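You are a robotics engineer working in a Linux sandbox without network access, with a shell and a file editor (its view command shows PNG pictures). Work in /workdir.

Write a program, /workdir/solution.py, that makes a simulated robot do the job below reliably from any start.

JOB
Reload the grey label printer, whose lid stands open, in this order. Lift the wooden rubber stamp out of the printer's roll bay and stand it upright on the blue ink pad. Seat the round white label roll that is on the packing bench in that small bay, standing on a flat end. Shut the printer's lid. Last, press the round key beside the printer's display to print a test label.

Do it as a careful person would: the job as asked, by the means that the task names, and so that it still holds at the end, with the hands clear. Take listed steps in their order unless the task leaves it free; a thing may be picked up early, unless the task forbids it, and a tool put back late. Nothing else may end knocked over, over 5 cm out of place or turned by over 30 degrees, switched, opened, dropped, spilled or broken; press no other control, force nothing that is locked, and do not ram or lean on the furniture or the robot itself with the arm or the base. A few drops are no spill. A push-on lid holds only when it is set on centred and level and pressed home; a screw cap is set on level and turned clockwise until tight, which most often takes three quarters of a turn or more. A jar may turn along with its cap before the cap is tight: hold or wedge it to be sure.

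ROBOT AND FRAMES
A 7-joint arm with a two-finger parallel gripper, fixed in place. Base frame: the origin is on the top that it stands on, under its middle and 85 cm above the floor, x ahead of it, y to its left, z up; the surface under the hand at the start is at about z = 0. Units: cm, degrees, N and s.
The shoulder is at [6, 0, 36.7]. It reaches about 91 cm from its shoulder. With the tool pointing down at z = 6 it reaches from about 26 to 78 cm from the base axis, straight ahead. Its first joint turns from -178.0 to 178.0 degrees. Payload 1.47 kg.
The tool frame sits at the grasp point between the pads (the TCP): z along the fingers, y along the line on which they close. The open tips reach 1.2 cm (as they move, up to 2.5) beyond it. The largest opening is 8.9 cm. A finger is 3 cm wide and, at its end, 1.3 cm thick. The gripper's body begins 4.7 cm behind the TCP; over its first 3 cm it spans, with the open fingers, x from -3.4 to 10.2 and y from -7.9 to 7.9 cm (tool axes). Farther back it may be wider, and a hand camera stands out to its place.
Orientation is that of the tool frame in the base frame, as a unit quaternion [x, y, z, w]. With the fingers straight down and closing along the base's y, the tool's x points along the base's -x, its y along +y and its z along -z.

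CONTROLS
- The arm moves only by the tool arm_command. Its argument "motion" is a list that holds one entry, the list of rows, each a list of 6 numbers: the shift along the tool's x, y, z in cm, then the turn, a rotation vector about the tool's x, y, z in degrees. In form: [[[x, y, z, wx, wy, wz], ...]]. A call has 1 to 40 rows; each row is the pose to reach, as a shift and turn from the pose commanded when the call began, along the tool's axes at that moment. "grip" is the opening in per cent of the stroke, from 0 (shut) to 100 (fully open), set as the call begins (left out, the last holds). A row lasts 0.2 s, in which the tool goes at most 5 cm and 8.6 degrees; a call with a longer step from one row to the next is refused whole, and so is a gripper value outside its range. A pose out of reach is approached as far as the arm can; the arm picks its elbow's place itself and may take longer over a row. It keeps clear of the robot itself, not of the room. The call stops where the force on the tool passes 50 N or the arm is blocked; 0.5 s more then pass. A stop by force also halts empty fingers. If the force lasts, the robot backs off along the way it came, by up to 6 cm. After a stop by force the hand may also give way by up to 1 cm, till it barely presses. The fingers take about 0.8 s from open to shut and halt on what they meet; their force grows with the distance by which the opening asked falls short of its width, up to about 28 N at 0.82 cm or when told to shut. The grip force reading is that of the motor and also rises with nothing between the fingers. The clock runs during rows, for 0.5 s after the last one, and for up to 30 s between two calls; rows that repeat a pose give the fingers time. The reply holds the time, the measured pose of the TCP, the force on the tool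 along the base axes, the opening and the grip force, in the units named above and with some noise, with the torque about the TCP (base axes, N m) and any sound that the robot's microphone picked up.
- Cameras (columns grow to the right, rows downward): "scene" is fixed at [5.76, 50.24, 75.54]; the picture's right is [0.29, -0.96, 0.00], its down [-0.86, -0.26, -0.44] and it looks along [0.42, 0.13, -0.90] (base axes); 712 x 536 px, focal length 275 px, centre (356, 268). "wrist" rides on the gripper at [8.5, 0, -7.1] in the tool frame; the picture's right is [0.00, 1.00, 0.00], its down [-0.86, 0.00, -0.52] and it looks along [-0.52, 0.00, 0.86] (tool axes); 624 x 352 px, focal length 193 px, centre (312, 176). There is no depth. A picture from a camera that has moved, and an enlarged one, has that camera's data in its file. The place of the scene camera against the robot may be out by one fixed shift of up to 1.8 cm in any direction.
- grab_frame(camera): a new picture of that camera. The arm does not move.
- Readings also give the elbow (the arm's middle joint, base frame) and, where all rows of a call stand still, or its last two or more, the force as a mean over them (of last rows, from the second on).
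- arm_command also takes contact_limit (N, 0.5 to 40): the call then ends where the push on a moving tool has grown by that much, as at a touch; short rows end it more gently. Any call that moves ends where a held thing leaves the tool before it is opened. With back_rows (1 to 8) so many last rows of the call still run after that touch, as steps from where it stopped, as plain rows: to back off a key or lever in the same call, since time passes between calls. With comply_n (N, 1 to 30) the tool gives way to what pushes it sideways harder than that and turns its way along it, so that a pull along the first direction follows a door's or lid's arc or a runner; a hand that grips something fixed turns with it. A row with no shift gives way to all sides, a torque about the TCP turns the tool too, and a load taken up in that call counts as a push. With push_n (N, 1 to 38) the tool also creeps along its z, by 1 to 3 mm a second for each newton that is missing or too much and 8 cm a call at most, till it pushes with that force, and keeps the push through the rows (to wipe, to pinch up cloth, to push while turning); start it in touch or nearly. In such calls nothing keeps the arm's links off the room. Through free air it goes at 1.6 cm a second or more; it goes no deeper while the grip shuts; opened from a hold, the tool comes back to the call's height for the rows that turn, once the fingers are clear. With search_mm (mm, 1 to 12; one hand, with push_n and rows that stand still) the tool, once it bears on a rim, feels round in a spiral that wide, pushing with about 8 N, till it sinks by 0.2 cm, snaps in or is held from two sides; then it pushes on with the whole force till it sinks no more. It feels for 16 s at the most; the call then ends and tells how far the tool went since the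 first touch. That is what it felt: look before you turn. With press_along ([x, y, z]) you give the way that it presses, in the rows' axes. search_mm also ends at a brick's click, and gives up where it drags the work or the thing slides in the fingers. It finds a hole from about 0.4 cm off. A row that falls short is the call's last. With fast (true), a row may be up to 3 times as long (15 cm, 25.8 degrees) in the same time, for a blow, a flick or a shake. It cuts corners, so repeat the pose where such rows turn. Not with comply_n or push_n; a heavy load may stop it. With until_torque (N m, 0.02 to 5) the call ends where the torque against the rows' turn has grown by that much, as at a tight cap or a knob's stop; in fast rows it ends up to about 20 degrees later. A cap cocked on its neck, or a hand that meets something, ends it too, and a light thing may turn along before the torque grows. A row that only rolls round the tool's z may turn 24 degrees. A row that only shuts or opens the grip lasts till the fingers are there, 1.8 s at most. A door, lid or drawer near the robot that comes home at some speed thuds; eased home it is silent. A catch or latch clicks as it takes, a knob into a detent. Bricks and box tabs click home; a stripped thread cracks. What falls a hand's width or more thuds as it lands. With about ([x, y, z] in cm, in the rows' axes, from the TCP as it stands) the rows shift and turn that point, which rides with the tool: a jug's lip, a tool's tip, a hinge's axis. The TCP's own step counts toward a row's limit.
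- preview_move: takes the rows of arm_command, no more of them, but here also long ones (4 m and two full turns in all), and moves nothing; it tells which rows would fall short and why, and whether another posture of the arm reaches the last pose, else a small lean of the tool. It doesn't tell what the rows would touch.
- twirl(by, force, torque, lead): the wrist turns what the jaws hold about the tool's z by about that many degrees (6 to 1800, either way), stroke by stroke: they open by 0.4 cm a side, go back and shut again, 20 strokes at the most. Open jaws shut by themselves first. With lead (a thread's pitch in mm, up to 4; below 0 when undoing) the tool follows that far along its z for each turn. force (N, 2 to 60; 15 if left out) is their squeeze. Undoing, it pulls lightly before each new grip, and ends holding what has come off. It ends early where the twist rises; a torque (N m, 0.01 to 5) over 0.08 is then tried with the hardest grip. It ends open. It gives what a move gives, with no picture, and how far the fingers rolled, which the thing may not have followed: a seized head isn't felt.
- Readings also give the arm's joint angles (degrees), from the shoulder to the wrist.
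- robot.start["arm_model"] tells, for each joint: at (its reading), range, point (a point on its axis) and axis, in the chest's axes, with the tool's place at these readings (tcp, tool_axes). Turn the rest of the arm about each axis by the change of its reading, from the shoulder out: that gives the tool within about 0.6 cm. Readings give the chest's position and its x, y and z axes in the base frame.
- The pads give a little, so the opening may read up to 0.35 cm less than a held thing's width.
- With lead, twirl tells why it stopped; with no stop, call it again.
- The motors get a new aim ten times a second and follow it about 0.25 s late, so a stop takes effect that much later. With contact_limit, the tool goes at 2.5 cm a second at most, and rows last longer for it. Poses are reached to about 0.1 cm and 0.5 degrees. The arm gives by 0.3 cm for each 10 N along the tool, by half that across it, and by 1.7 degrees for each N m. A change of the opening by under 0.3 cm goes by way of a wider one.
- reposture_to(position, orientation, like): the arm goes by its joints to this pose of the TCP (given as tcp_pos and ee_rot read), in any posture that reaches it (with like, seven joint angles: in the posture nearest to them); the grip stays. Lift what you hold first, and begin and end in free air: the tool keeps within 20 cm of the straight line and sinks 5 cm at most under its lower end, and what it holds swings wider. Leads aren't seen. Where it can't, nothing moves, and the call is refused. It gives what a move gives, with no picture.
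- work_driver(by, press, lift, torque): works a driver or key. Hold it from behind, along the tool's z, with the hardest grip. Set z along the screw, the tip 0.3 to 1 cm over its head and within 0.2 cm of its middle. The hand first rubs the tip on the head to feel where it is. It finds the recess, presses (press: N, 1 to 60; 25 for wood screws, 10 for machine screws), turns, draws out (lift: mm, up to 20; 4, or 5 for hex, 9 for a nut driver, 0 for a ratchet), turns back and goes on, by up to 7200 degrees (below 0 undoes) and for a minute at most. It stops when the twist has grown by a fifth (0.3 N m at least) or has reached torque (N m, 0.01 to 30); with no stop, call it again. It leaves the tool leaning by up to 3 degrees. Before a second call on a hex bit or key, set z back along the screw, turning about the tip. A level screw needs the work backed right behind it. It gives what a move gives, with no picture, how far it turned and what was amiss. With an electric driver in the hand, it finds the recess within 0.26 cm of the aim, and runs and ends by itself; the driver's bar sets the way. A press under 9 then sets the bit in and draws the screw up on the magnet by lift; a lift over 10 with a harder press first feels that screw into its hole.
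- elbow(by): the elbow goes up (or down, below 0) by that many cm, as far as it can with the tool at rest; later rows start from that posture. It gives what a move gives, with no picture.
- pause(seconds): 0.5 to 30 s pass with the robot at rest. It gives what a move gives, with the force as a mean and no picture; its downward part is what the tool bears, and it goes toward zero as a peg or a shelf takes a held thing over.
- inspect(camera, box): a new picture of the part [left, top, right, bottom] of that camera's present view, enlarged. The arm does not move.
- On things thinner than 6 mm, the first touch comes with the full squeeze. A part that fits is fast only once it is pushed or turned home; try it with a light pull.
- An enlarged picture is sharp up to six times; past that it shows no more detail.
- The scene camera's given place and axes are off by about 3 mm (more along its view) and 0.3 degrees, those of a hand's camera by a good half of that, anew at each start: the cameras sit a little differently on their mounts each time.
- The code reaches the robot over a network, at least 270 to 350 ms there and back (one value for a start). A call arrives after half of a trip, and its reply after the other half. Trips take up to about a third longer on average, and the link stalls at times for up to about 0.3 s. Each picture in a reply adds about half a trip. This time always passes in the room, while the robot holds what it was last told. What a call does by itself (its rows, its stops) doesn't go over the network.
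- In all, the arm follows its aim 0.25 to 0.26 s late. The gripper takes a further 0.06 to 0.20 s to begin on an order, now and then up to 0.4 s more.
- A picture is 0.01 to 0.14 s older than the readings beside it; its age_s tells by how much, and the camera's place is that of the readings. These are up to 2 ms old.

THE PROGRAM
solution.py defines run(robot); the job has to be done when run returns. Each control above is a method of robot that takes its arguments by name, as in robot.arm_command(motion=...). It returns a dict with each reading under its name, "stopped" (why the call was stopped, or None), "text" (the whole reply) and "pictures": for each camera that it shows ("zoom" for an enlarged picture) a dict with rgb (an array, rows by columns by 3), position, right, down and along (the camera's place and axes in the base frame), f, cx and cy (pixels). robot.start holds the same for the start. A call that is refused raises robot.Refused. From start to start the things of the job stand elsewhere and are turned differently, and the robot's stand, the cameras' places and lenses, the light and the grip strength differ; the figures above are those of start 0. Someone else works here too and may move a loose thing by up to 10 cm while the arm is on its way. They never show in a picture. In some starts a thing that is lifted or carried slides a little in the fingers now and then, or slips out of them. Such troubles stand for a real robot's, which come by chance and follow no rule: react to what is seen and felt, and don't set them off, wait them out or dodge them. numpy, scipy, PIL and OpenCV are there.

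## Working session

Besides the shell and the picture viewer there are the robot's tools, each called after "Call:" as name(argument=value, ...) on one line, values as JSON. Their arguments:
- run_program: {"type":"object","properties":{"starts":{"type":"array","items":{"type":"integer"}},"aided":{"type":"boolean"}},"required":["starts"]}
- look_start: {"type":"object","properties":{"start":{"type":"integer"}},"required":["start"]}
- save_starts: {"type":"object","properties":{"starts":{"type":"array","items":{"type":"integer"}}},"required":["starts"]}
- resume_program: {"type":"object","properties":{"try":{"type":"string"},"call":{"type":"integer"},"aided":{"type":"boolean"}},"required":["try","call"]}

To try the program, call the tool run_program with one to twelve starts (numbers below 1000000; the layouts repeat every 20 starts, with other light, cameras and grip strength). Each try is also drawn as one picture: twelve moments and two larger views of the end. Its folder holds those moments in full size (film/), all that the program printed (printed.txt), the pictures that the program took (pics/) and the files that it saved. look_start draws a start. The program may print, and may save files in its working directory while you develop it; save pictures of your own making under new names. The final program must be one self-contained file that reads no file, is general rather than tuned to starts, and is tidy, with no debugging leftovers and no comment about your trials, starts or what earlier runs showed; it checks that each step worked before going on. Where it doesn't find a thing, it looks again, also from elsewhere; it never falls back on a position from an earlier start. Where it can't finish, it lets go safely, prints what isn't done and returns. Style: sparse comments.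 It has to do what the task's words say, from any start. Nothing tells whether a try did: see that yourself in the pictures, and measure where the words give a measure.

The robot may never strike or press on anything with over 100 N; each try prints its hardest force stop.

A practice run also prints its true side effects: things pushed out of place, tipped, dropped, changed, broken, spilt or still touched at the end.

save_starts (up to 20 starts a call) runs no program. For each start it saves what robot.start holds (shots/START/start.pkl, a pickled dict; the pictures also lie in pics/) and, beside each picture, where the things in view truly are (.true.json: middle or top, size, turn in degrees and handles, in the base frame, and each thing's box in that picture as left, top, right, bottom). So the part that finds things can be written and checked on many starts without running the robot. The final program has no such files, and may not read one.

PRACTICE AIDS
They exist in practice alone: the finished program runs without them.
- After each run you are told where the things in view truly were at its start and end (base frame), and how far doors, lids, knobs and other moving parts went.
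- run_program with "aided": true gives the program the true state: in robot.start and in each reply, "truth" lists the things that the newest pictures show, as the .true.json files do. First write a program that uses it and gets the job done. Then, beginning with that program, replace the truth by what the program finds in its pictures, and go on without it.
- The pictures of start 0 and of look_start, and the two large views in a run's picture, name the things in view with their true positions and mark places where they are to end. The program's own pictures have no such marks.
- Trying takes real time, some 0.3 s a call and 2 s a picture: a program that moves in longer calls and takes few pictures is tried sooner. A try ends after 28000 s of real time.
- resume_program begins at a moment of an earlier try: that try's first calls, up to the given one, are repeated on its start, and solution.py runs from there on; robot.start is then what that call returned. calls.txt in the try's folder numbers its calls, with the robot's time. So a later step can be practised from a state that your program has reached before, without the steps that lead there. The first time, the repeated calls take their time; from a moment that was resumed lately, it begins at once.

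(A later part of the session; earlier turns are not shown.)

View /tmp/m0.png

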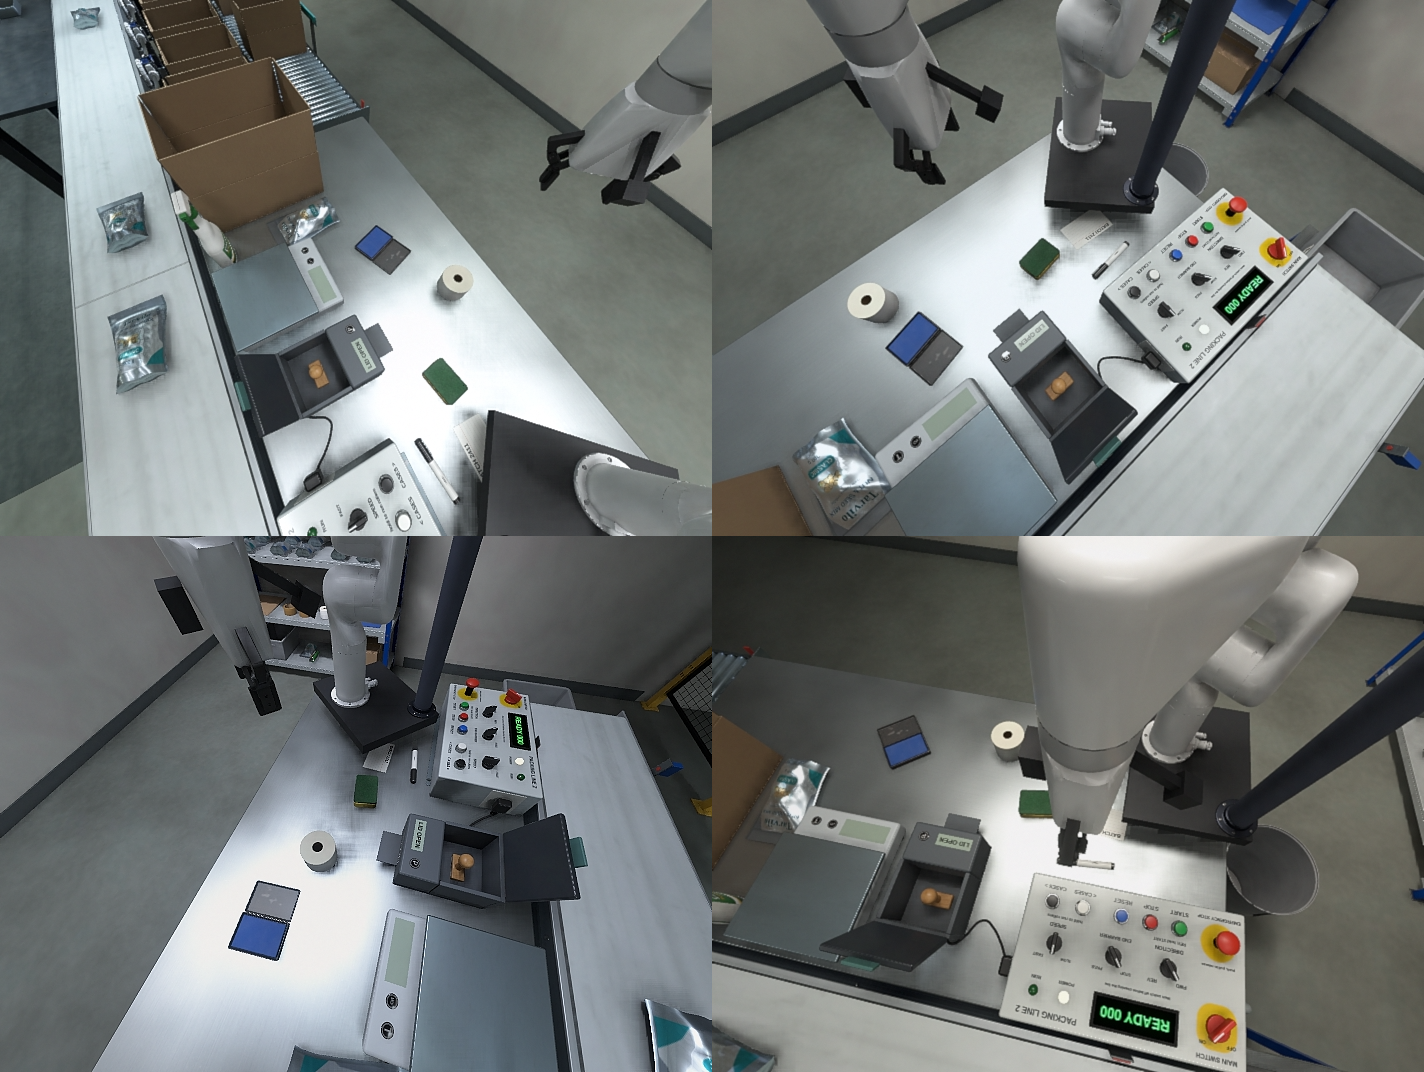

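```bash
cd /workdir && python3 -c "
import pickle,json
for i in range(20):
    s=pickle.load(open(f'shots/{i}/start.pkl','rb'))
    t=json.load(open(f'shots/{i}/pics/000_scene.true.json'))
    P=s['pictures']
    print('---',i,s['tcp_pos'],s['ee_rot'],s['joint angles'],P['scene']['position'],P['scene']['along'],P['scene']['f'],P['wrist']['f'],P['wrist']['position'])
    for th in t['things']:
        print('   ',' '.join(f'{k}={v}' for k,v in th.items() if k not in('moves','shut_open','box','tilt','now')))
print(s.keys())
"
```

```text
--- 0 [47.6, 24.2, 40.74] [0.0, 1.0, 0.0, 0.0] [24.1, 0.3, 6.2, 103.3, 0.0, 76.4, -149.8] [ 5.76 50.24 75.54] [ 0.425   0.131  -0.8957] 275.4 193.0 [39.13 24.21 47.81]
    name=rubber stamp centre=[10.0, 60.7, 5.1] size=[6.2, 3.2, 7.8] yaw=45.0 foot_top_z=[1.2, 9.0] handles=[[10.0, 60.7, 7.3]]
    name=ink pad top=[51.9, 57.8, 1.4] size=[9.6, 5.8] yaw=156.0
    name=label roll centre=[44.1, 32.1, 3.2] size=[8.4, 8.0, 6.4] yaw=49.0 foot_top_z=[0.0, 6.4]
    name=printer lid centre=[3.6, 67.1, 16.1] handles=[[1.6, 69.1, 22.5]] axis=[-0.71, -0.71, 0.0] pivot=[5.4, 65.3, 10.4]
    name=print key centre=[21.2, 55.9, 10.0] handles=[[21.2, 55.9, 10.2]] axis=[0.0, 0.0, -1.0]
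--- 1 [25.57, 33.3, 39.75] [0.0, 1.0, 0.0, 0.0] [51.5, -18.1, 6.9, 123.6, 2.2, 74.5, -122.5] [ 5.04 64.37 75.47] [ 0.0249 -0.3479 -0.9372] 306.1 193.0 [17.09 33.3  46.84]
    name=rubber stamp centre=[6.5, 64.2, 5.1] size=[6.2, 3.2, 7.8] yaw=45.0 foot_top_z=[1.2, 9.0] handles=[[6.5, 64.2, 7.3]]
    name=ink pad top=[42.0, 56.2, 1.4] size=[9.6, 5.8] yaw=59.0
    name=label roll centre=[52.3, 49.1, 3.2] size=[8.4, 8.0, 6.4] yaw=3.0 foot_top_z=[0.0, 6.4]
    name=printer lid centre=[0.1, 70.6, 16.1] handles=[[-2.0, 72.7, 22.5]] axis=[-0.71, -0.71, 0.0] pivot=[1.8, 68.9, 10.4]
    name=print key centre=[17.7, 59.4, 10.0] handles=[[17.7, 59.4, 10.2]] axis=[0.0, 0.0, -1.0]
    name=sponge centre=[14.1, 33.9, 1.6] corners=[[14.3, 39.3, 0.3], [9.1, 32.0, 0.3], [14.0, 28.6, 0.3], [19.2, 35.9, 1.7]] top_z=3.2
--- 2 [35.79, 28.07, 38.99] [0.0, 1.0, 0.0, 0.0] [40.6, -13.4, 2.4, 120.6, 0.6, 72.8, -137.2] [39.54 64.19 59.61] [-0.2538 -0.4494 -0.8565] 238.6 193.0 [27.34 28.03 46.05]
    name=rubber stamp centre=[10.1, 60.7, 5.1] size=[6.2, 3.2, 7.8] yaw=45.0 foot_top_z=[1.2, 9.0] handles=[[10.1, 60.7, 7.3]]
    name=ink pad top=[56.4, 50.9, 1.4] size=[9.6, 5.8] yaw=138.0
    name=label roll centre=[37.3, 41.0, 3.2] size=[8.4, 8.0, 6.4] yaw=-137.0 foot_top_z=[0.0, 6.4]
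    name=printer roll bay top=[10.1, 60.7, 1.2] size=[12.8, 11.2] yaw=45.0
    name=printer lid centre=[3.6, 67.1, 16.1] handles=[[1.6, 69.1, 22.5]] axis=[-0.71, -0.71, 0.0] pivot=[5.4, 65.3, 10.4]
    name=print key centre=[21.2, 55.9, 10.0] handles=[[21.2, 55.9, 10.2]] axis=[0.0, 0.0, -1.0]
    name=sponge centre=[17.7, 30.4, 1.6] corners=[[17.8, 35.8, 0.3], [12.7, 28.4, 0.3], [17.6, 25.0, 0.3], [22.7, 32.3, 1.7]] top_z=3.2
--- 3 [22.22, 34.2, 40.73] [0.0, 1.0, 0.0, 0.0] [57.7, -19.7, 5.8, 123.4, 2.0, 76.2, -117.2] [22.15 49.29 75.5 ] [ 0.0813 -0.392  -0.9164] 322.7 193.0 [13.69 34.16 47.79]
    name=rubber stamp centre=[50.0, 45.8, 5.1] size=[6.2, 3.2, 7.8] yaw=0.0 foot_top_z=[1.2, 9.0] handles=[[50.0, 45.8, 7.3]]
    name=ink pad top=[72.8, 10.6, 1.4] size=[9.6, 5.8] yaw=-140.0
    name=label roll centre=[45.6, 3.7, 3.2] size=[8.4, 8.0, 6.4] yaw=149.0 foot_top_z=[0.0, 6.4]
    name=printer roll bay top=[50.0, 45.8, 1.2] size=[12.8, 11.2] yaw=0.0
    name=printer lid centre=[50.0, 54.9, 16.1] handles=[[50.0, 57.8, 22.5]] axis=[-1.0, 0.0, 0.0] pivot=[50.0, 52.4, 10.4]
    name=print key centre=[54.5, 34.5, 10.0] handles=[[54.5, 34.5, 10.2]] axis=[0.0, 0.0, -1.0]
    name=roller outfeed button centre=[25.0, 42.0, 10.8] handles=[[25.0, 42.0, 11.5]] axis=[0.0, 0.0, -1.0]
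    name=roller return button centre=[19.0, 42.0, 10.8] handles=[[19.0, 42.0, 11.5]] axis=[0.0, 0.0, -1.0]
    name=reset button centre=[11.5, 42.0, 10.8] handles=[[11.5, 42.0, 11.5]] axis=[0.0, 0.0, -1.0]
    name=speed dial centre=[23.0, 49.2, 11.4] handles=[[23.0, 49.2, 12.1]] axis=[0.0, 0.0, -1.0] pivot=[23.0, 49.2, 10.0]
    name=end barrier switch centre=[12.0, 49.2, 11.4] handles=[[12.0, 49.2, 12.1]] axis=[0.0, 0.0, -1.0] pivot=[12.0, 49.2, 10.0]
    name=stop button centre=[6.0, 42.0, 10.8] handles=[[6.0, 42.0, 11.5]] axis=[0.0, 0.0, -1.0]
    name=start button centre=[0.5, 42.0, 10.8] handles=[[0.5, 42.0, 11.5]] axis=[0.0, 0.0, -1.0]
    name=direction switch centre=[2.0, 49.2, 11.4] handles=[[2.0, 49.2, 12.1]] axis=[0.0, 0.0, -1.0] pivot=[2.0, 49.2, 10.0]
    name=marker pen centre=[20.0, 31.0, 0.9] size=[13.5, 2.0, 1.8] yaw=6.0 foot_top_z=[0.0, 1.8]
    name=emergency stop button centre=[-7.0, 43.0, 13.0] handles=[[-7.0, 43.0, 14.0]] axis=[0.0, 0.0, -1.0]
--- 4 [-10.67, 38.35, 36.2] [0.0, 1.0, 0.0, 0.0] [106.1, -11.1, 6.8, 122.9, 1.4, 68.1, -67.7] [39.17 64.97 75.56] [-0.4601 -0.0184 -0.8877] 282.8 193.0 [-19.2   38.36  43.26]
    name=rubber stamp centre=[6.5, 64.2, 5.1] size=[6.2, 3.2, 7.8] yaw=45.0 foot_top_z=[1.2, 9.0] handles=[[6.5, 64.2, 7.3]]
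    name=ink pad top=[51.6, 58.2, 1.4] size=[9.6, 5.8] yaw=-108.0
    name=label roll centre=[43.2, 47.6, 3.2] size=[8.4, 8.0, 6.4] yaw=50.0 foot_top_z=[0.0, 6.4]
    name=printer roll bay top=[6.5, 64.2, 1.2] size=[12.8, 11.2] yaw=45.0
    name=printer lid centre=[0.1, 70.6, 16.1] handles=[[-2.0, 72.7, 22.5]] axis=[-0.71, -0.71, 0.0] pivot=[1.8, 68.9, 10.4]
    name=print key centre=[17.7, 59.4, 10.0] handles=[[17.7, 59.4, 10.2]] axis=[0.0, 0.0, -1.0]
    name=roller return button centre=[-12.7, 39.6, 10.8] handles=[[-12.7, 39.6, 11.5]] axis=[0.0, 0.0, -1.0]
    name=roller outfeed button centre=[-8.5, 43.8, 10.8] handles=[[-8.5, 43.8, 11.5]] axis=[0.0, 0.0, -1.0]
    name=reset button centre=[-18.0, 34.3, 10.8] handles=[[-18.0, 34.3, 11.5]] axis=[0.0, 0.0, -1.0]
    name=speed dial centre=[-15.0, 47.5, 11.4] handles=[[-15.0, 47.5, 12.1]] axis=[0.0, 0.0, -1.0] pivot=[-15.0, 47.5, 10.0]
    name=end barrier switch centre=[-22.8, 39.7, 11.4] handles=[[-22.8, 39.7, 12.1]] axis=[0.0, 0.0, -1.0] pivot=[-22.8, 39.7, 10.0]
    name=stop button centre=[-21.9, 30.4, 10.8] handles=[[-21.9, 30.4, 11.5]] axis=[0.0, 0.0, -1.0]
    name=start button centre=[-25.8, 26.5, 10.8] handles=[[-25.8, 26.5, 11.5]] axis=[0.0, 0.0, -1.0]
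    name=direction switch centre=[-29.8, 32.7, 11.4] handles=[[-29.8, 32.7, 12.1]] axis=[0.0, 0.0, -1.0] pivot=[-29.8, 32.7, 10.0]
    name=emergency stop button centre=[-31.8, 21.9, 13.0] handles=[[-31.8, 21.9, 14.0]] axis=[0.0, 0.0, -1.0]
    name=marker pen centre=[-4.2, 32.5, 0.9] size=[13.5, 2.0, 1.8] yaw=51.0 foot_top_z=[0.0, 1.8]
--- 5 [-2.82, 45.15, 39.81] [0.0, 1.0, 0.0, 0.0] [95.0, -3.7, 5.9, 109.4, 0.4, 74.3, -79.3] [ 5.13 64.53 75.42] [ 0.0714 -0.2575 -0.9636] 315.3 193.0 [-11.27  45.21  46.85]
    name=rubber stamp centre=[10.1, 60.7, 5.1] size=[6.2, 3.2, 7.8] yaw=45.0 foot_top_z=[1.2, 9.0] handles=[[10.1, 60.7, 7.3]]
    name=ink pad top=[51.3, 37.0, 1.4] size=[9.6, 5.8] yaw=-1.0
    name=label roll centre=[42.3, 23.2, 3.2] size=[8.4, 8.0, 6.4] yaw=-87.0 foot_top_z=[0.0, 6.4]
    name=printer roll bay top=[10.1, 60.7, 1.2] size=[12.8, 11.2] yaw=45.0
    name=printer lid centre=[3.6, 67.1, 16.1] handles=[[1.6, 69.1, 22.5]] axis=[-0.71, -0.71, 0.0] pivot=[5.4, 65.3, 10.4]
    name=print key centre=[21.2, 55.9, 10.0] handles=[[21.2, 55.9, 10.2]] axis=[0.0, 0.0, -1.0]
    name=roller outfeed button centre=[-4.9, 40.3, 10.8] handles=[[-4.9, 40.3, 11.5]] axis=[0.0, 0.0, -1.0]
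    name=speed dial centre=[-11.4, 44.0, 11.4] handles=[[-11.4, 44.0, 12.1]] axis=[0.0, 0.0, -1.0] pivot=[-11.4, 44.0, 10.0]
    name=roller return button centre=[-9.2, 36.1, 10.8] handles=[[-9.2, 36.1, 11.5]] axis=[0.0, 0.0, -1.0]
    name=end barrier switch centre=[-19.2, 36.2, 11.4] handles=[[-19.2, 36.2, 12.1]] axis=[0.0, 0.0, -1.0] pivot=[-19.2, 36.2, 10.0]
    name=reset button centre=[-14.5, 30.8, 10.8] handles=[[-14.5, 30.8, 11.5]] axis=[0.0, 0.0, -1.0]
    name=label printer plug centre=[-10.3, 53.3, 5.0] size=[3.6, 4.0, 4.3] yaw=135.0 foot_top_z=[3.0, 7.1]
    name=stop button centre=[-18.4, 26.9, 10.8] handles=[[-18.4, 26.9, 11.5]] axis=[0.0, 0.0, -1.0]
    name=direction switch centre=[-26.3, 29.1, 11.4] handles=[[-26.3, 29.1, 12.1]] axis=[0.0, 0.0, -1.0] pivot=[-26.3, 29.1, 10.0]
    name=label printer cord centre=[-2.8, 56.2, 0.9] corners=[[-9.6, 54.1, 0.3], [-9.4, 53.3, 0.9], [2.5, 62.6, 2.0], [1.9, 62.8, 1.7]] top_z=2.1
    name=label printer centre=[14.5, 56.2, 5.0] size=[15.0, 26.0, 10.0] yaw=45.0 foot_top_z=[0.0, 10.0]
--- 6 [-3.53, 42.21, 40.68] [0.0, 1.0, 0.0, 0.0] [96.3, -9.1, 6.0, 113.6, 1.0, 75.5, -78.1] [ 4.85 64.6  75.41] [-0.0824 -0.2213 -0.9717] 277.2 193.0 [-12.07  42.14  47.74]
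    name=rubber stamp centre=[10.1, 60.7, 5.1] size=[6.2, 3.2, 7.8] yaw=45.0 foot_top_z=[1.2, 9.0] handles=[[10.1, 60.7, 7.3]]
    name=ink pad top=[59.8, 51.5, 1.4] size=[9.6, 5.8] yaw=96.0
    name=label roll centre=[37.1, 55.9, 3.2] size=[8.4, 8.0, 6.4] yaw=-96.0 foot_top_z=[0.0, 6.4]
    name=printer roll bay top=[10.1, 60.7, 1.2] size=[12.8, 11.2] yaw=45.0
    name=printer lid centre=[3.6, 67.1, 16.1] handles=[[1.6, 69.1, 22.5]] axis=[-0.71, -0.71, 0.0] pivot=[5.4, 65.3, 10.4]
    name=print key centre=[21.2, 55.9, 10.0] handles=[[21.2, 55.9, 10.2]] axis=[0.0, 0.0, -1.0]
    name=roller outfeed button centre=[-4.9, 40.3, 10.8] handles=[[-4.9, 40.3, 11.5]] axis=[0.0, 0.0, -1.0]
    name=speed dial centre=[-11.4, 44.0, 11.4] handles=[[-11.4, 44.0, 12.1]] axis=[0.0, 0.0, -1.0] pivot=[-11.4, 44.0, 10.0]
    name=roller return button centre=[-9.2, 36.1, 10.8] handles=[[-9.2, 36.1, 11.5]] axis=[0.0, 0.0, -1.0]
    name=end barrier switch centre=[-19.2, 36.2, 11.4] handles=[[-19.2, 36.2, 12.1]] axis=[0.0, 0.0, -1.0] pivot=[-19.2, 36.2, 10.0]
    name=reset button centre=[-14.5, 30.8, 10.8] handles=[[-14.5, 30.8, 11.5]] axis=[0.0, 0.0, -1.0]
    name=stop button centre=[-18.4, 26.9, 10.8] handles=[[-18.4, 26.9, 11.5]] axis=[0.0, 0.0, -1.0]
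    name=label printer plug centre=[-10.3, 53.3, 5.0] size=[3.6, 4.0, 4.3] yaw=135.0 foot_top_z=[3.0, 7.1]
    name=direction switch centre=[-26.3, 29.1, 11.4] handles=[[-26.3, 29.1, 12.1]] axis=[0.0, 0.0, -1.0] pivot=[-26.3, 29.1, 10.0]
    name=start button centre=[-22.3, 23.0, 10.8] handles=[[-22.3, 23.0, 11.5]] axis=[0.0, 0.0, -1.0]
    name=marker pen centre=[-0.7, 29.0, 0.9] size=[13.5, 2.0, 1.8] yaw=51.0 foot_top_z=[0.0, 1.8]
--- 7 [37.28, 11.93, 40.75] [0.0, 1.0, 0.0, 0.0] [69.1, -37.0, -35.9, 129.3, -20.9, 82.6, -138.1] [  5.38 -63.29  71.73] [ 0.2157  0.9472 -0.2371] 352.9 193.0 [28.76 11.89 47.83]
    name=rubber stamp centre=[39.2, 30.0, 0.1] size=[6.2, 3.2, 7.8] yaw=90.0 foot_top_z=[-3.8, 4.0] handles=[[39.2, 30.0, 2.3]]
    name=ink pad top=[69.9, 50.9, -3.6] size=[9.6, 5.8] yaw=-116.0
    name=label roll centre=[77.4, 13.9, -1.8] size=[8.4, 8.0, 6.4] yaw=-4.0 foot_top_z=[-5.0, 1.4]
    name=printer roll bay top=[39.2, 30.0, -3.8] size=[12.8, 11.2] yaw=90.0
    name=printer lid centre=[30.1, 30.0, 11.1] handles=[[27.2, 30.0, 17.5]] axis=[0.0, -1.0, 0.0] pivot=[32.6, 30.0, 5.4]
    name=print key centre=[50.5, 34.5, 5.0] handles=[[50.5, 34.5, 5.2]] axis=[0.0, 0.0, -1.0]
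    name=speed dial centre=[35.8, 3.0, 6.4] handles=[[35.8, 3.0, 7.1]] axis=[0.0, 0.0, -1.0] pivot=[35.8, 3.0, 5.0]
    name=roller outfeed button centre=[43.0, 5.0, 5.8] handles=[[43.0, 5.0, 6.5]] axis=[0.0, 0.0, -1.0]
    name=roller return button centre=[43.0, -1.0, 5.8] handles=[[43.0, -1.0, 6.5]] axis=[0.0, 0.0, -1.0]
    name=end barrier switch centre=[35.8, -8.0, 6.4] handles=[[35.8, -8.0, 7.1]] axis=[0.0, 0.0, -1.0] pivot=[35.8, -8.0, 5.0]
    name=reset button centre=[43.0, -8.5, 5.8] handles=[[43.0, -8.5, 6.5]] axis=[0.0, 0.0, -1.0]
    name=label printer plug centre=[30.0, 10.4, 0.0] size=[3.6, 4.0, 4.3] yaw=-180.0 foot_top_z=[-2.0, 2.1]
    name=stop button centre=[43.0, -14.0, 5.8] handles=[[43.0, -14.0, 6.5]] axis=[0.0, 0.0, -1.0]
--- 8 [34.89, 25.73, 45.34] [0.001, 1.0, -0.001, 0.0] [39.0, -17.5, 2.3, 114.0, 0.6, 83.5, -138.9] [ 5.18 64.14 75.58] [ 0.0992 -0.478  -0.8727] 259.2 193.0 [26.34 25.74 52.41]
    name=rubber stamp centre=[10.1, 60.7, 5.1] size=[6.2, 3.2, 7.8] yaw=45.0 foot_top_z=[1.2, 9.0] handles=[[10.1, 60.7, 7.3]]
    name=ink pad top=[42.9, 54.6, 1.4] size=[9.6, 5.8] yaw=-96.0
    name=label roll centre=[32.4, 25.3, 3.2] size=[8.4, 8.0, 6.4] yaw=1.0 foot_top_z=[0.0, 6.4]
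    name=printer lid centre=[3.6, 67.1, 16.1] handles=[[1.6, 69.1, 22.5]] axis=[-0.71, -0.71, 0.0] pivot=[5.4, 65.3, 10.4]
    name=print key centre=[21.2, 55.9, 10.0] handles=[[21.2, 55.9, 10.2]] axis=[0.0, 0.0, -1.0]
--- 9 [39.58, 24.0, 41.22] [0.0, 1.0, 0.0, 0.0] [48.3, -13.2, -11.4, 116.6, -2.7, 76.4, -142.1] [23.22 64.33 76.01] [ 0.6732 -0.3745 -0.6376] 276.4 193.0 [31.09 23.99 48.27]
    name=rubber stamp centre=[50.0, 45.8, 5.1] size=[6.2, 3.2, 7.8] yaw=0.0 foot_top_z=[1.2, 9.0] handles=[[50.0, 45.8, 7.3]]
    name=ink pad top=[62.8, 7.1, 1.4] size=[9.6, 5.8] yaw=92.0
    name=label roll centre=[38.0, 1.2, 3.2] size=[8.4, 8.0, 6.4] yaw=79.0 foot_top_z=[0.0, 6.4]
    name=printer roll bay top=[50.0, 45.8, 1.2] size=[12.8, 11.2] yaw=0.0
    name=printer lid centre=[50.0, 54.9, 16.1] handles=[[50.0, 57.8, 22.5]] axis=[-1.0, 0.0, 0.0] pivot=[50.0, 52.4, 10.4]
    name=print key centre=[54.5, 34.5, 10.0] handles=[[54.5, 34.5, 10.2]] axis=[0.0, 0.0, -1.0]
    name=roller outfeed button centre=[25.0, 42.0, 10.8] handles=[[25.0, 42.0, 11.5]] axis=[0.0, 0.0, -1.0]
    name=sponge centre=[34.0, 19.0, 1.6] corners=[[37.9, 22.7, 0.3], [29.1, 21.2, 0.3], [30.1, 15.3, 0.3], [38.9, 16.8, 1.7]] top_z=3.2
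    name=label printer centre=[50.0, 39.5, 5.0] size=[15.0, 26.0, 10.0] yaw=0.0 foot_top_z=[0.0, 10.0]
    name=speed dial centre=[23.0, 49.2, 11.4] handles=[[23.0, 49.2, 12.1]] axis=[0.0, 0.0, -1.0] pivot=[23.0, 49.2, 10.0]
--- 10 [39.14, 30.9, 44.63] [0.0, 1.0, 0.0, 0.0] [38.5, -4.9, 4.3, 102.8, 0.4, 82.1, -137.3] [22.85 63.9  60.01] [ 0.4724 -0.6115 -0.6348] 292.2 193.0 [30.58 30.89 51.69]
    name=rubber stamp centre=[45.0, 45.8, 5.1] size=[6.2, 3.2, 7.8] yaw=0.0 foot_top_z=[1.2, 9.0] handles=[[45.0, 45.8, 7.3]]
    name=ink pad top=[86.8, 11.1, 1.4] size=[9.6, 5.8] yaw=99.0
    name=label roll centre=[54.1, 9.3, 3.2] size=[8.4, 8.0, 6.4] yaw=53.0 foot_top_z=[0.0, 6.4]
    name=printer roll bay top=[45.0, 45.8, 1.2] size=[12.8, 11.2] yaw=0.0
    name=printer lid centre=[45.0, 54.9, 16.1] handles=[[45.0, 57.8, 22.5]] axis=[-1.0, 0.0, 0.0] pivot=[45.0, 52.4, 10.4]
    name=print key centre=[49.5, 34.5, 10.0] handles=[[49.5, 34.5, 10.2]] axis=[0.0, 0.0, -1.0]
    name=roller outfeed button centre=[20.0, 42.0, 10.8] handles=[[20.0, 42.0, 11.5]] axis=[0.0, 0.0, -1.0]
    name=label printer centre=[45.0, 39.5, 5.0] size=[15.0, 26.0, 10.0] yaw=0.0 foot_top_z=[0.0, 10.0]
    name=speed dial centre=[18.0, 49.2, 11.4] handles=[[18.0, 49.2, 12.1]] axis=[0.0, 0.0, -1.0] pivot=[18.0, 49.2, 10.0]
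    name=roller return button centre=[14.0, 42.0, 10.8] handles=[[14.0, 42.0, 11.5]] axis=[0.0, 0.0, -1.0]
--- 11 [14.26, 38.57, 41.13] [0.0, 1.0, 0.0, 0.0] [72.3, -16.5, 4.8, 120.0, 1.4, 76.5, -103.4] [22.4  64.19 75.6 ] [ 0.2198 -0.4504 -0.8654] 276.9 193.0 [ 5.72 38.54 48.17]
    name=rubber stamp centre=[50.0, 45.8, 5.1] size=[6.2, 3.2, 7.8] yaw=0.0 foot_top_z=[1.2, 9.0] handles=[[50.0, 45.8, 7.3]]
    name=ink pad top=[63.0, 19.5, 1.4] size=[9.6, 5.8] yaw=156.0
    name=label roll centre=[63.0, -4.4, 3.2] size=[8.4, 8.0, 6.4] yaw=-85.0 foot_top_z=[0.0, 6.4]
    name=printer roll bay top=[50.0, 45.8, 1.2] size=[12.8, 11.2] yaw=0.0
    name=printer lid centre=[50.0, 54.9, 16.1] handles=[[50.0, 57.8, 22.5]] axis=[-1.0, 0.0, 0.0] pivot=[50.0, 52.4, 10.4]
    name=print key centre=[54.5, 34.5, 10.0] handles=[[54.5, 34.5, 10.2]] axis=[0.0, 0.0, -1.0]
    name=reset button centre=[11.5, 42.0, 10.8] handles=[[11.5, 42.0, 11.5]] axis=[0.0, 0.0, -1.0]
    name=roller return button centre=[19.0, 42.0, 10.8] handles=[[19.0, 42.0, 11.5]] axis=[0.0, 0.0, -1.0]
    name=stop button centre=[6.0, 42.0, 10.8] handles=[[6.0, 42.0, 11.5]] axis=[0.0, 0.0, -1.0]
    name=end barrier switch centre=[12.0, 49.2, 11.4] handles=[[12.0, 49.2, 12.1]] axis=[0.0, 0.0, -1.0] pivot=[12.0, 49.2, 10.0]
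    name=roller outfeed button centre=[25.0, 42.0, 10.8] handles=[[25.0, 42.0, 11.5]] axis=[0.0, 0.0, -1.0]
    name=speed dial centre=[23.0, 49.2, 11.4] handles=[[23.0, 49.2, 12.1]] axis=[0.0, 0.0, -1.0] pivot=[23.0, 49.2, 10.0]
    name=start button centre=[0.5, 42.0, 10.8] handles=[[0.5, 42.0, 11.5]] axis=[0.0, 0.0, -1.0]
    name=direction switch centre=[2.0, 49.2, 11.4] handles=[[2.0, 49.2, 12.1]] axis=[0.0, 0.0, -1.0] pivot=[2.0, 49.2, 10.0]
    name=emergency stop button centre=[-7.0, 43.0, 13.0] handles=[[-7.0, 43.0, 14.0]] axis=[0.0, 0.0, -1.0]
    name=main switch centre=[-7.0, 56.5, 11.3] handles=[[-7.0, 56.5, 12.1]] axis=[0.0, 0.0, -1.0] pivot=[-7.0, 56.5, 10.0]
--- 12 [37.1, 38.38, 38.27] [0.0, 1.0, 0.0, 0.0] [43.9, 3.1, 7.2, 104.1, -0.4, 72.8, -128.8] [39.47 64.36 70.56] [-0.294  -0.3595 -0.8856] 276.4 193.0 [28.57 38.4  45.35]
    name=rubber stamp centre=[34.2, 35.0, 0.1] size=[6.2, 3.2, 7.8] yaw=90.0 foot_top_z=[-3.8, 4.0] handles=[[34.2, 35.0, 2.3]]
    name=ink pad top=[63.2, 54.7, -3.6] size=[9.6, 5.8] yaw=-92.0
    name=label roll centre=[74.0, 18.5, -1.8] size=[8.4, 8.0, 6.4] yaw=89.0 foot_top_z=[-5.0, 1.4]
    name=printer roll bay top=[34.2, 35.0, -3.8] size=[12.8, 11.2] yaw=90.0
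    name=printer lid centre=[25.1, 35.0, 11.1] handles=[[22.2, 35.0, 17.5]] axis=[0.0, -1.0, 0.0] pivot=[27.6, 35.0, 5.4]
    name=print key centre=[45.5, 39.5, 5.0] handles=[[45.5, 39.5, 5.2]] axis=[0.0, 0.0, -1.0]
    name=label printer centre=[40.5, 35.0, 0.0] size=[15.0, 26.0, 10.0] yaw=90.0 foot_top_z=[-5.0, 5.0]
    name=roller outfeed button centre=[38.0, 10.0, 5.8] handles=[[38.0, 10.0, 6.5]] axis=[0.0, 0.0, -1.0]
    name=speed dial centre=[30.8, 8.0, 6.4] handles=[[30.8, 8.0, 7.1]] axis=[0.0, 0.0, -1.0] pivot=[30.8, 8.0, 5.0]
--- 13 [11.22, 37.06, 44.07] [0.0, 1.0, 0.0, 0.0] [74.2, -20.3, 6.4, 118.4, 2.2, 81.8, -100.1] [ 5.32 64.55 75.44] [ 0.175  -0.2511 -0.952 ] 286.4 193.0 [ 2.66 37.07 51.14]
    name=rubber stamp centre=[6.5, 64.2, 5.1] size=[6.2, 3.2, 7.8] yaw=45.0 foot_top_z=[1.2, 9.0] handles=[[6.5, 64.2, 7.3]]
    name=ink pad top=[53.5, 48.2, 1.4] size=[9.6, 5.8] yaw=-69.0
    name=label roll centre=[43.6, 26.4, 3.2] size=[8.4, 8.0, 6.4] yaw=-159.0 foot_top_z=[0.0, 6.4]
    name=printer roll bay top=[6.5, 64.2, 1.2] size=[12.8, 11.2] yaw=45.0
    name=printer lid centre=[0.1, 70.6, 16.1] handles=[[-1.9, 72.7, 22.5]] axis=[-0.71, -0.71, 0.0] pivot=[1.9, 68.9, 10.4]
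    name=print key centre=[17.7, 59.4, 10.0] handles=[[17.7, 59.4, 10.2]] axis=[0.0, 0.0, -1.0]
    name=roller outfeed button centre=[-8.5, 43.8, 10.8] handles=[[-8.5, 43.8, 11.5]] axis=[0.0, 0.0, -1.0]
    name=roller return button centre=[-12.7, 39.6, 10.8] handles=[[-12.7, 39.6, 11.5]] axis=[0.0, 0.0, -1.0]
    name=sponge centre=[14.1, 33.9, 1.6] corners=[[14.3, 39.3, 0.3], [9.1, 32.0, 0.3], [14.0, 28.5, 0.3], [19.2, 35.9, 1.7]] top_z=3.2
    name=speed dial centre=[-15.0, 47.5, 11.4] handles=[[-15.0, 47.5, 12.1]] axis=[0.0, 0.0, -1.0] pivot=[-15.0, 47.5, 10.0]
    name=reset button centre=[-18.0, 34.3, 10.8] handles=[[-18.0, 34.3, 11.5]] axis=[0.0, 0.0, -1.0]
--- 14 [10.13, 50.7, 41.65] [0.0, 1.0, 0.0, 0.0] [80.1, 5.8, 5.6, 95.4, -0.6, 78.9, -94.2] [39.59 63.84 75.85] [-0.2272 -0.6494 -0.7257] 252.1 193.0 [ 1.62 50.75 48.72]
    name=rubber stamp centre=[50.0, 45.8, 5.1] size=[6.2, 3.2, 7.8] yaw=0.0 foot_top_z=[1.2, 9.0] handles=[[50.0, 45.8, 7.3]]
    name=ink pad top=[79.2, 9.7, 1.4] size=[9.6, 5.8] yaw=1.0
    name=label roll centre=[48.6, 13.9, 3.2] size=[8.4, 8.0, 6.4] yaw=121.0 foot_top_z=[0.0, 6.4]
    name=printer roll bay top=[50.0, 45.8, 1.2] size=[12.8, 11.2] yaw=0.0
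    name=printer lid centre=[50.0, 54.9, 16.1] handles=[[50.0, 57.8, 22.5]] axis=[-1.0, 0.0, 0.0] pivot=[50.0, 52.4, 10.4]
    name=print key centre=[54.5, 34.5, 10.0] handles=[[54.5, 34.5, 10.2]] axis=[0.0, 0.0, -1.0]
    name=end barrier switch centre=[12.0, 49.2, 11.4] handles=[[12.0, 49.2, 12.1]] axis=[0.0, 0.0, -1.0] pivot=[12.0, 49.2, 10.0]
    name=direction switch centre=[2.0, 49.2, 11.4] handles=[[2.0, 49.2, 12.1]] axis=[0.0, 0.0, -1.0] pivot=[2.0, 49.2, 10.0]
    name=reset button centre=[11.5, 42.0, 10.8] handles=[[11.5, 42.0, 11.5]] axis=[0.0, 0.0, -1.0]
    name=stop button centre=[6.0, 42.0, 10.8] handles=[[6.0, 42.0, 11.5]] axis=[0.0, 0.0, -1.0]
    name=speed dial centre=[23.0, 49.2, 11.4] handles=[[23.0, 49.2, 12.1]] axis=[0.0, 0.0, -1.0] pivot=[23.0, 49.2, 10.0]
    name=roller return button centre=[19.0, 42.0, 10.8] handles=[[19.0, 42.0, 11.5]] axis=[0.0, 0.0, -1.0]
    name=start button centre=[0.5, 42.0, 10.8] handles=[[0.5, 42.0, 11.5]] axis=[0.0, 0.0, -1.0]
    name=emergency stop button centre=[-7.0, 43.0, 13.0] handles=[[-7.0, 43.0, 14.0]] axis=[0.0, 0.0, -1.0]
    name=roller outfeed button centre=[25.0, 42.0, 10.8] handles=[[25.0, 42.0, 11.5]] axis=[0.0, 0.0, -1.0]
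    name=main switch centre=[-7.0, 56.5, 11.3] handles=[[-7.0, 56.5, 12.1]] axis=[0.0, 0.0, -1.0] pivot=[-7.0, 56.5, 10.0]
--- 15 [41.56, 19.44, 32.7] [0.0, 1.0, 0.0, 0.0] [55.3, -13.4, -25.0, 129.7, -6.3, 62.6, -146.1] [  5.3  -63.64  71.02] [ 0.1649  0.7604 -0.6281] 272.4 193.0 [33.1  19.45 39.74]
    name=rubber stamp centre=[39.2, 30.0, 0.1] size=[6.2, 3.2, 7.8] yaw=90.0 foot_top_z=[-3.8, 4.0] handles=[[39.2, 30.0, 2.3]]
    name=ink pad top=[79.2, 37.4, -3.6] size=[9.6, 5.8] yaw=-24.0
    name=label roll centre=[77.2, 21.2, -1.8] size=[8.4, 8.0, 6.4] yaw=-25.0 foot_top_z=[-5.0, 1.4]
    name=printer lid centre=[30.1, 30.0, 11.1] handles=[[27.2, 30.0, 17.5]] axis=[0.0, -1.0, 0.0] pivot=[32.6, 30.0, 5.4]
    name=print key centre=[50.5, 34.5, 5.0] handles=[[50.5, 34.5, 5.2]] axis=[0.0, 0.0, -1.0]
    name=roller outfeed button centre=[43.0, 5.0, 5.8] handles=[[43.0, 5.0, 6.5]] axis=[0.0, 0.0, -1.0]
    name=speed dial centre=[35.8, 3.0, 6.4] handles=[[35.8, 3.0, 7.1]] axis=[0.0, 0.0, -1.0] pivot=[35.8, 3.0, 5.0]
    name=roller return button centre=[43.0, -1.0, 5.8] handles=[[43.0, -1.0, 6.5]] axis=[0.0, 0.0, -1.0]
    name=label printer centre=[45.5, 30.0, 0.0] size=[15.0, 26.0, 10.0] yaw=90.0 foot_top_z=[-5.0, 5.0]
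    name=label printer plug centre=[30.0, 10.4, 0.0] size=[3.6, 4.0, 4.3] yaw=-180.0 foot_top_z=[-2.0, 2.1]
    name=label printer cord centre=[33.3, 17.8, -4.1] corners=[[30.0, 11.5, -4.7], [30.7, 11.1, -4.1], [32.5, 26.0, -3.0], [31.9, 25.7, -3.3]] top_z=-2.9
    name=end barrier switch centre=[35.8, -8.0, 6.4] handles=[[35.8, -8.0, 7.1]] axis=[0.0, 0.0, -1.0] pivot=[35.8, -8.0, 5.0]
    name=reset button centre=[43.0, -8.5, 5.8] handles=[[43.0, -8.5, 6.5]] axis=[0.0, 0.0, -1.0]
    name=stop button centre=[43.0, -14.0, 5.8] handles=[[43.0, -14.0, 6.5]] axis=[0.0, 0.0, -1.0]
    name=marker pen centre=[54.0, 0.0, -4.1] size=[13.5, 2.0, 1.8] yaw=96.0 foot_top_z=[-5.0, -3.2]
    name=sponge centre=[66.0, 14.0, -3.4] corners=[[62.3, 17.9, -4.7], [63.8, 9.1, -4.7], [69.7, 10.1, -4.7], [68.2, 18.9, -3.3]] top_z=-1.8
--- 16 [24.48, 43.76, 36.61] [0.0, 1.0, 0.0, 0.0] [61.8, -0.3, 5.3, 110.8, 0.0, 69.5, -112.9] [22.79 64.47 59.62] [ 0.4385 -0.2958 -0.8487] 309.8 193.0 [15.99 43.75 43.68]
    name=rubber stamp centre=[45.0, 45.8, 5.1] size=[6.2, 3.2, 7.8] yaw=0.0 foot_top_z=[1.2, 9.0] handles=[[45.0, 45.8, 7.3]]
    name=ink pad top=[80.1, 6.5, 1.4] size=[9.6, 5.8] yaw=9.0
    name=label roll centre=[60.2, 13.9, 3.2] size=[8.4, 8.0, 6.4] yaw=-39.0 foot_top_z=[0.0, 6.4]
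    name=printer roll bay top=[45.0, 45.8, 1.2] size=[12.8, 11.2] yaw=0.0
    name=printer lid centre=[45.0, 54.9, 16.1] handles=[[45.0, 57.8, 22.5]] axis=[-1.0, 0.0, 0.0] pivot=[45.0, 52.4, 10.4]
    name=print key centre=[49.5, 34.5, 10.0] handles=[[49.5, 34.5, 10.2]] axis=[0.0, 0.0, -1.0]
    name=roller outfeed button centre=[20.0, 42.0, 10.8] handles=[[20.0, 42.0, 11.5]] axis=[0.0, 0.0, -1.0]
    name=speed dial centre=[18.0, 49.2, 11.4] handles=[[18.0, 49.2, 12.1]] axis=[0.0, 0.0, -1.0] pivot=[18.0, 49.2, 10.0]
    name=roller return button centre=[14.0, 42.0, 10.8] handles=[[14.0, 42.0, 11.5]] axis=[0.0, 0.0, -1.0]
    name=end barrier switch centre=[7.0, 49.2, 11.4] handles=[[7.0, 49.2, 12.1]] axis=[0.0, 0.0, -1.0] pivot=[7.0, 49.2, 10.0]
    name=reset button centre=[6.5, 42.0, 10.8] handles=[[6.5, 42.0, 11.5]] axis=[0.0, 0.0, -1.0]
    name=label printer plug centre=[25.4, 55.0, 5.0] size=[3.6, 4.0, 4.3] yaw=90.0 foot_top_z=[3.0, 7.1]
    name=stop button centre=[1.0, 42.0, 10.8] handles=[[1.0, 42.0, 11.5]] axis=[0.0, 0.0, -1.0]
    name=label printer cord centre=[32.8, 51.7, 0.9] corners=[[26.5, 55.0, 0.3], [26.1, 54.3, 0.9], [41.0, 52.5, 2.0], [40.7, 53.1, 1.7]] top_z=2.1
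    name=label printer centre=[45.0, 39.5, 5.0] size=[15.0, 26.0, 10.0] yaw=0.0 foot_top_z=[0.0, 10.0]
    name=marker pen centre=[15.0, 31.0, 0.9] size=[13.5, 2.0, 1.8] yaw=6.0 foot_top_z=[0.0, 1.8]
--- 17 [34.54, 40.72, 41.99] [0.0, 1.0, 0.0, 0.0] [48.2, 3.5, 7.1, 97.6, -0.4, 78.9, -124.7] [ 5.24 64.35 75.49] [ 0.1308 -0.3637 -0.9223] 321.1 193.0 [26.01 40.74 49.06]
    name=rubber stamp centre=[10.1, 60.7, 5.1] size=[6.2, 3.2, 7.8] yaw=45.0 foot_top_z=[1.2, 9.0] handles=[[10.1, 60.7, 7.3]]
    name=ink pad top=[55.2, 58.5, 1.4] size=[9.6, 5.8] yaw=-124.0
    name=label roll centre=[44.3, 42.5, 3.2] size=[8.4, 8.0, 6.4] yaw=146.0 foot_top_z=[0.0, 6.4]
    name=printer lid centre=[3.6, 67.1, 16.1] handles=[[1.6, 69.1, 22.5]] axis=[-0.71, -0.71, 0.0] pivot=[5.4, 65.3, 10.4]
    name=print key centre=[21.2, 55.9, 10.0] handles=[[21.2, 55.9, 10.2]] axis=[0.0, 0.0, -1.0]
    name=label printer centre=[14.5, 56.2, 5.0] size=[15.0, 26.0, 10.0] yaw=45.0 foot_top_z=[0.0, 10.0]
    name=sponge centre=[17.7, 30.4, 1.6] corners=[[17.8, 35.8, 0.3], [12.7, 28.4, 0.3], [17.6, 25.0, 0.3], [22.7, 32.3, 1.7]] top_z=3.2
--- 18 [35.59, -28.63, 43.14] [0.0, 1.0, 0.0, 0.0] [-48.4, -13.1, 3.8, 113.5, 0.9, 79.6, 135.2] [40.22 63.33 60.53] [ 0.1253 -0.9285 -0.3495] 307.2 193.0 [ 27.11 -28.67  50.22]
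    name=rubber stamp centre=[64.2, 0.6, 5.1] size=[6.2, 3.2, 7.8] yaw=-45.0 foot_top_z=[1.2, 9.0] handles=[[64.2, 0.6, 7.3]]
    name=ink pad top=[66.8, -56.3, 1.4] size=[9.6, 5.8] yaw=28.0
    name=label roll centre=[36.8, -43.1, 3.2] size=[8.4, 8.0, 6.4] yaw=19.0 foot_top_z=[0.0, 6.4]
    name=printer lid centre=[70.6, 7.0, 16.1] handles=[[72.7, 9.0, 22.5]] axis=[-0.71, 0.71, 0.0] pivot=[68.9, 5.2, 10.4]
    name=print key centre=[59.4, -10.6, 10.0] handles=[[59.4, -10.6, 10.2]] axis=[0.0, 0.0, -1.0]
--- 19 [30.04, 20.87, 46.11] [0.0, 1.0, 0.0, 0.0] [47.7, -30.6, -4.9, 123.1, -2.5, 87.5, -136.3] [39.63 64.47 75.47] [-0.2017 -0.2931 -0.9346] 238.6 193.0 [21.58 20.83 53.18]
    name=rubber stamp centre=[6.5, 64.2, 5.1] size=[6.2, 3.2, 7.8] yaw=45.0 foot_top_z=[1.2, 9.0] handles=[[6.5, 64.2, 7.3]]
    name=ink pad top=[56.8, 65.1, 1.4] size=[9.6, 5.8] yaw=-106.0
    name=label roll centre=[46.2, 40.9, 3.2] size=[8.4, 8.0, 6.4] yaw=-71.0 foot_top_z=[0.0, 6.4]
    name=printer roll bay top=[6.5, 64.2, 1.2] size=[12.8, 11.2] yaw=45.0
    name=printer lid centre=[0.1, 70.6, 16.1] handles=[[-1.9, 72.7, 22.5]] axis=[-0.71, -0.71, 0.0] pivot=[1.9, 68.9, 10.4]
    name=print key centre=[17.7, 59.4, 10.0] handles=[[17.7, 59.4, 10.2]] axis=[0.0, 0.0, -1.0]
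dict_keys(['stopped', 'text', 'clock', 'tcp_pos', 'ee_rot', 'contact_force', 'ft_torque', 'gripper_width', 'finger_force', 'joint angles', 'elbow', 'chest position', 'chest axes', 'pictures', 'arm_model'])
```

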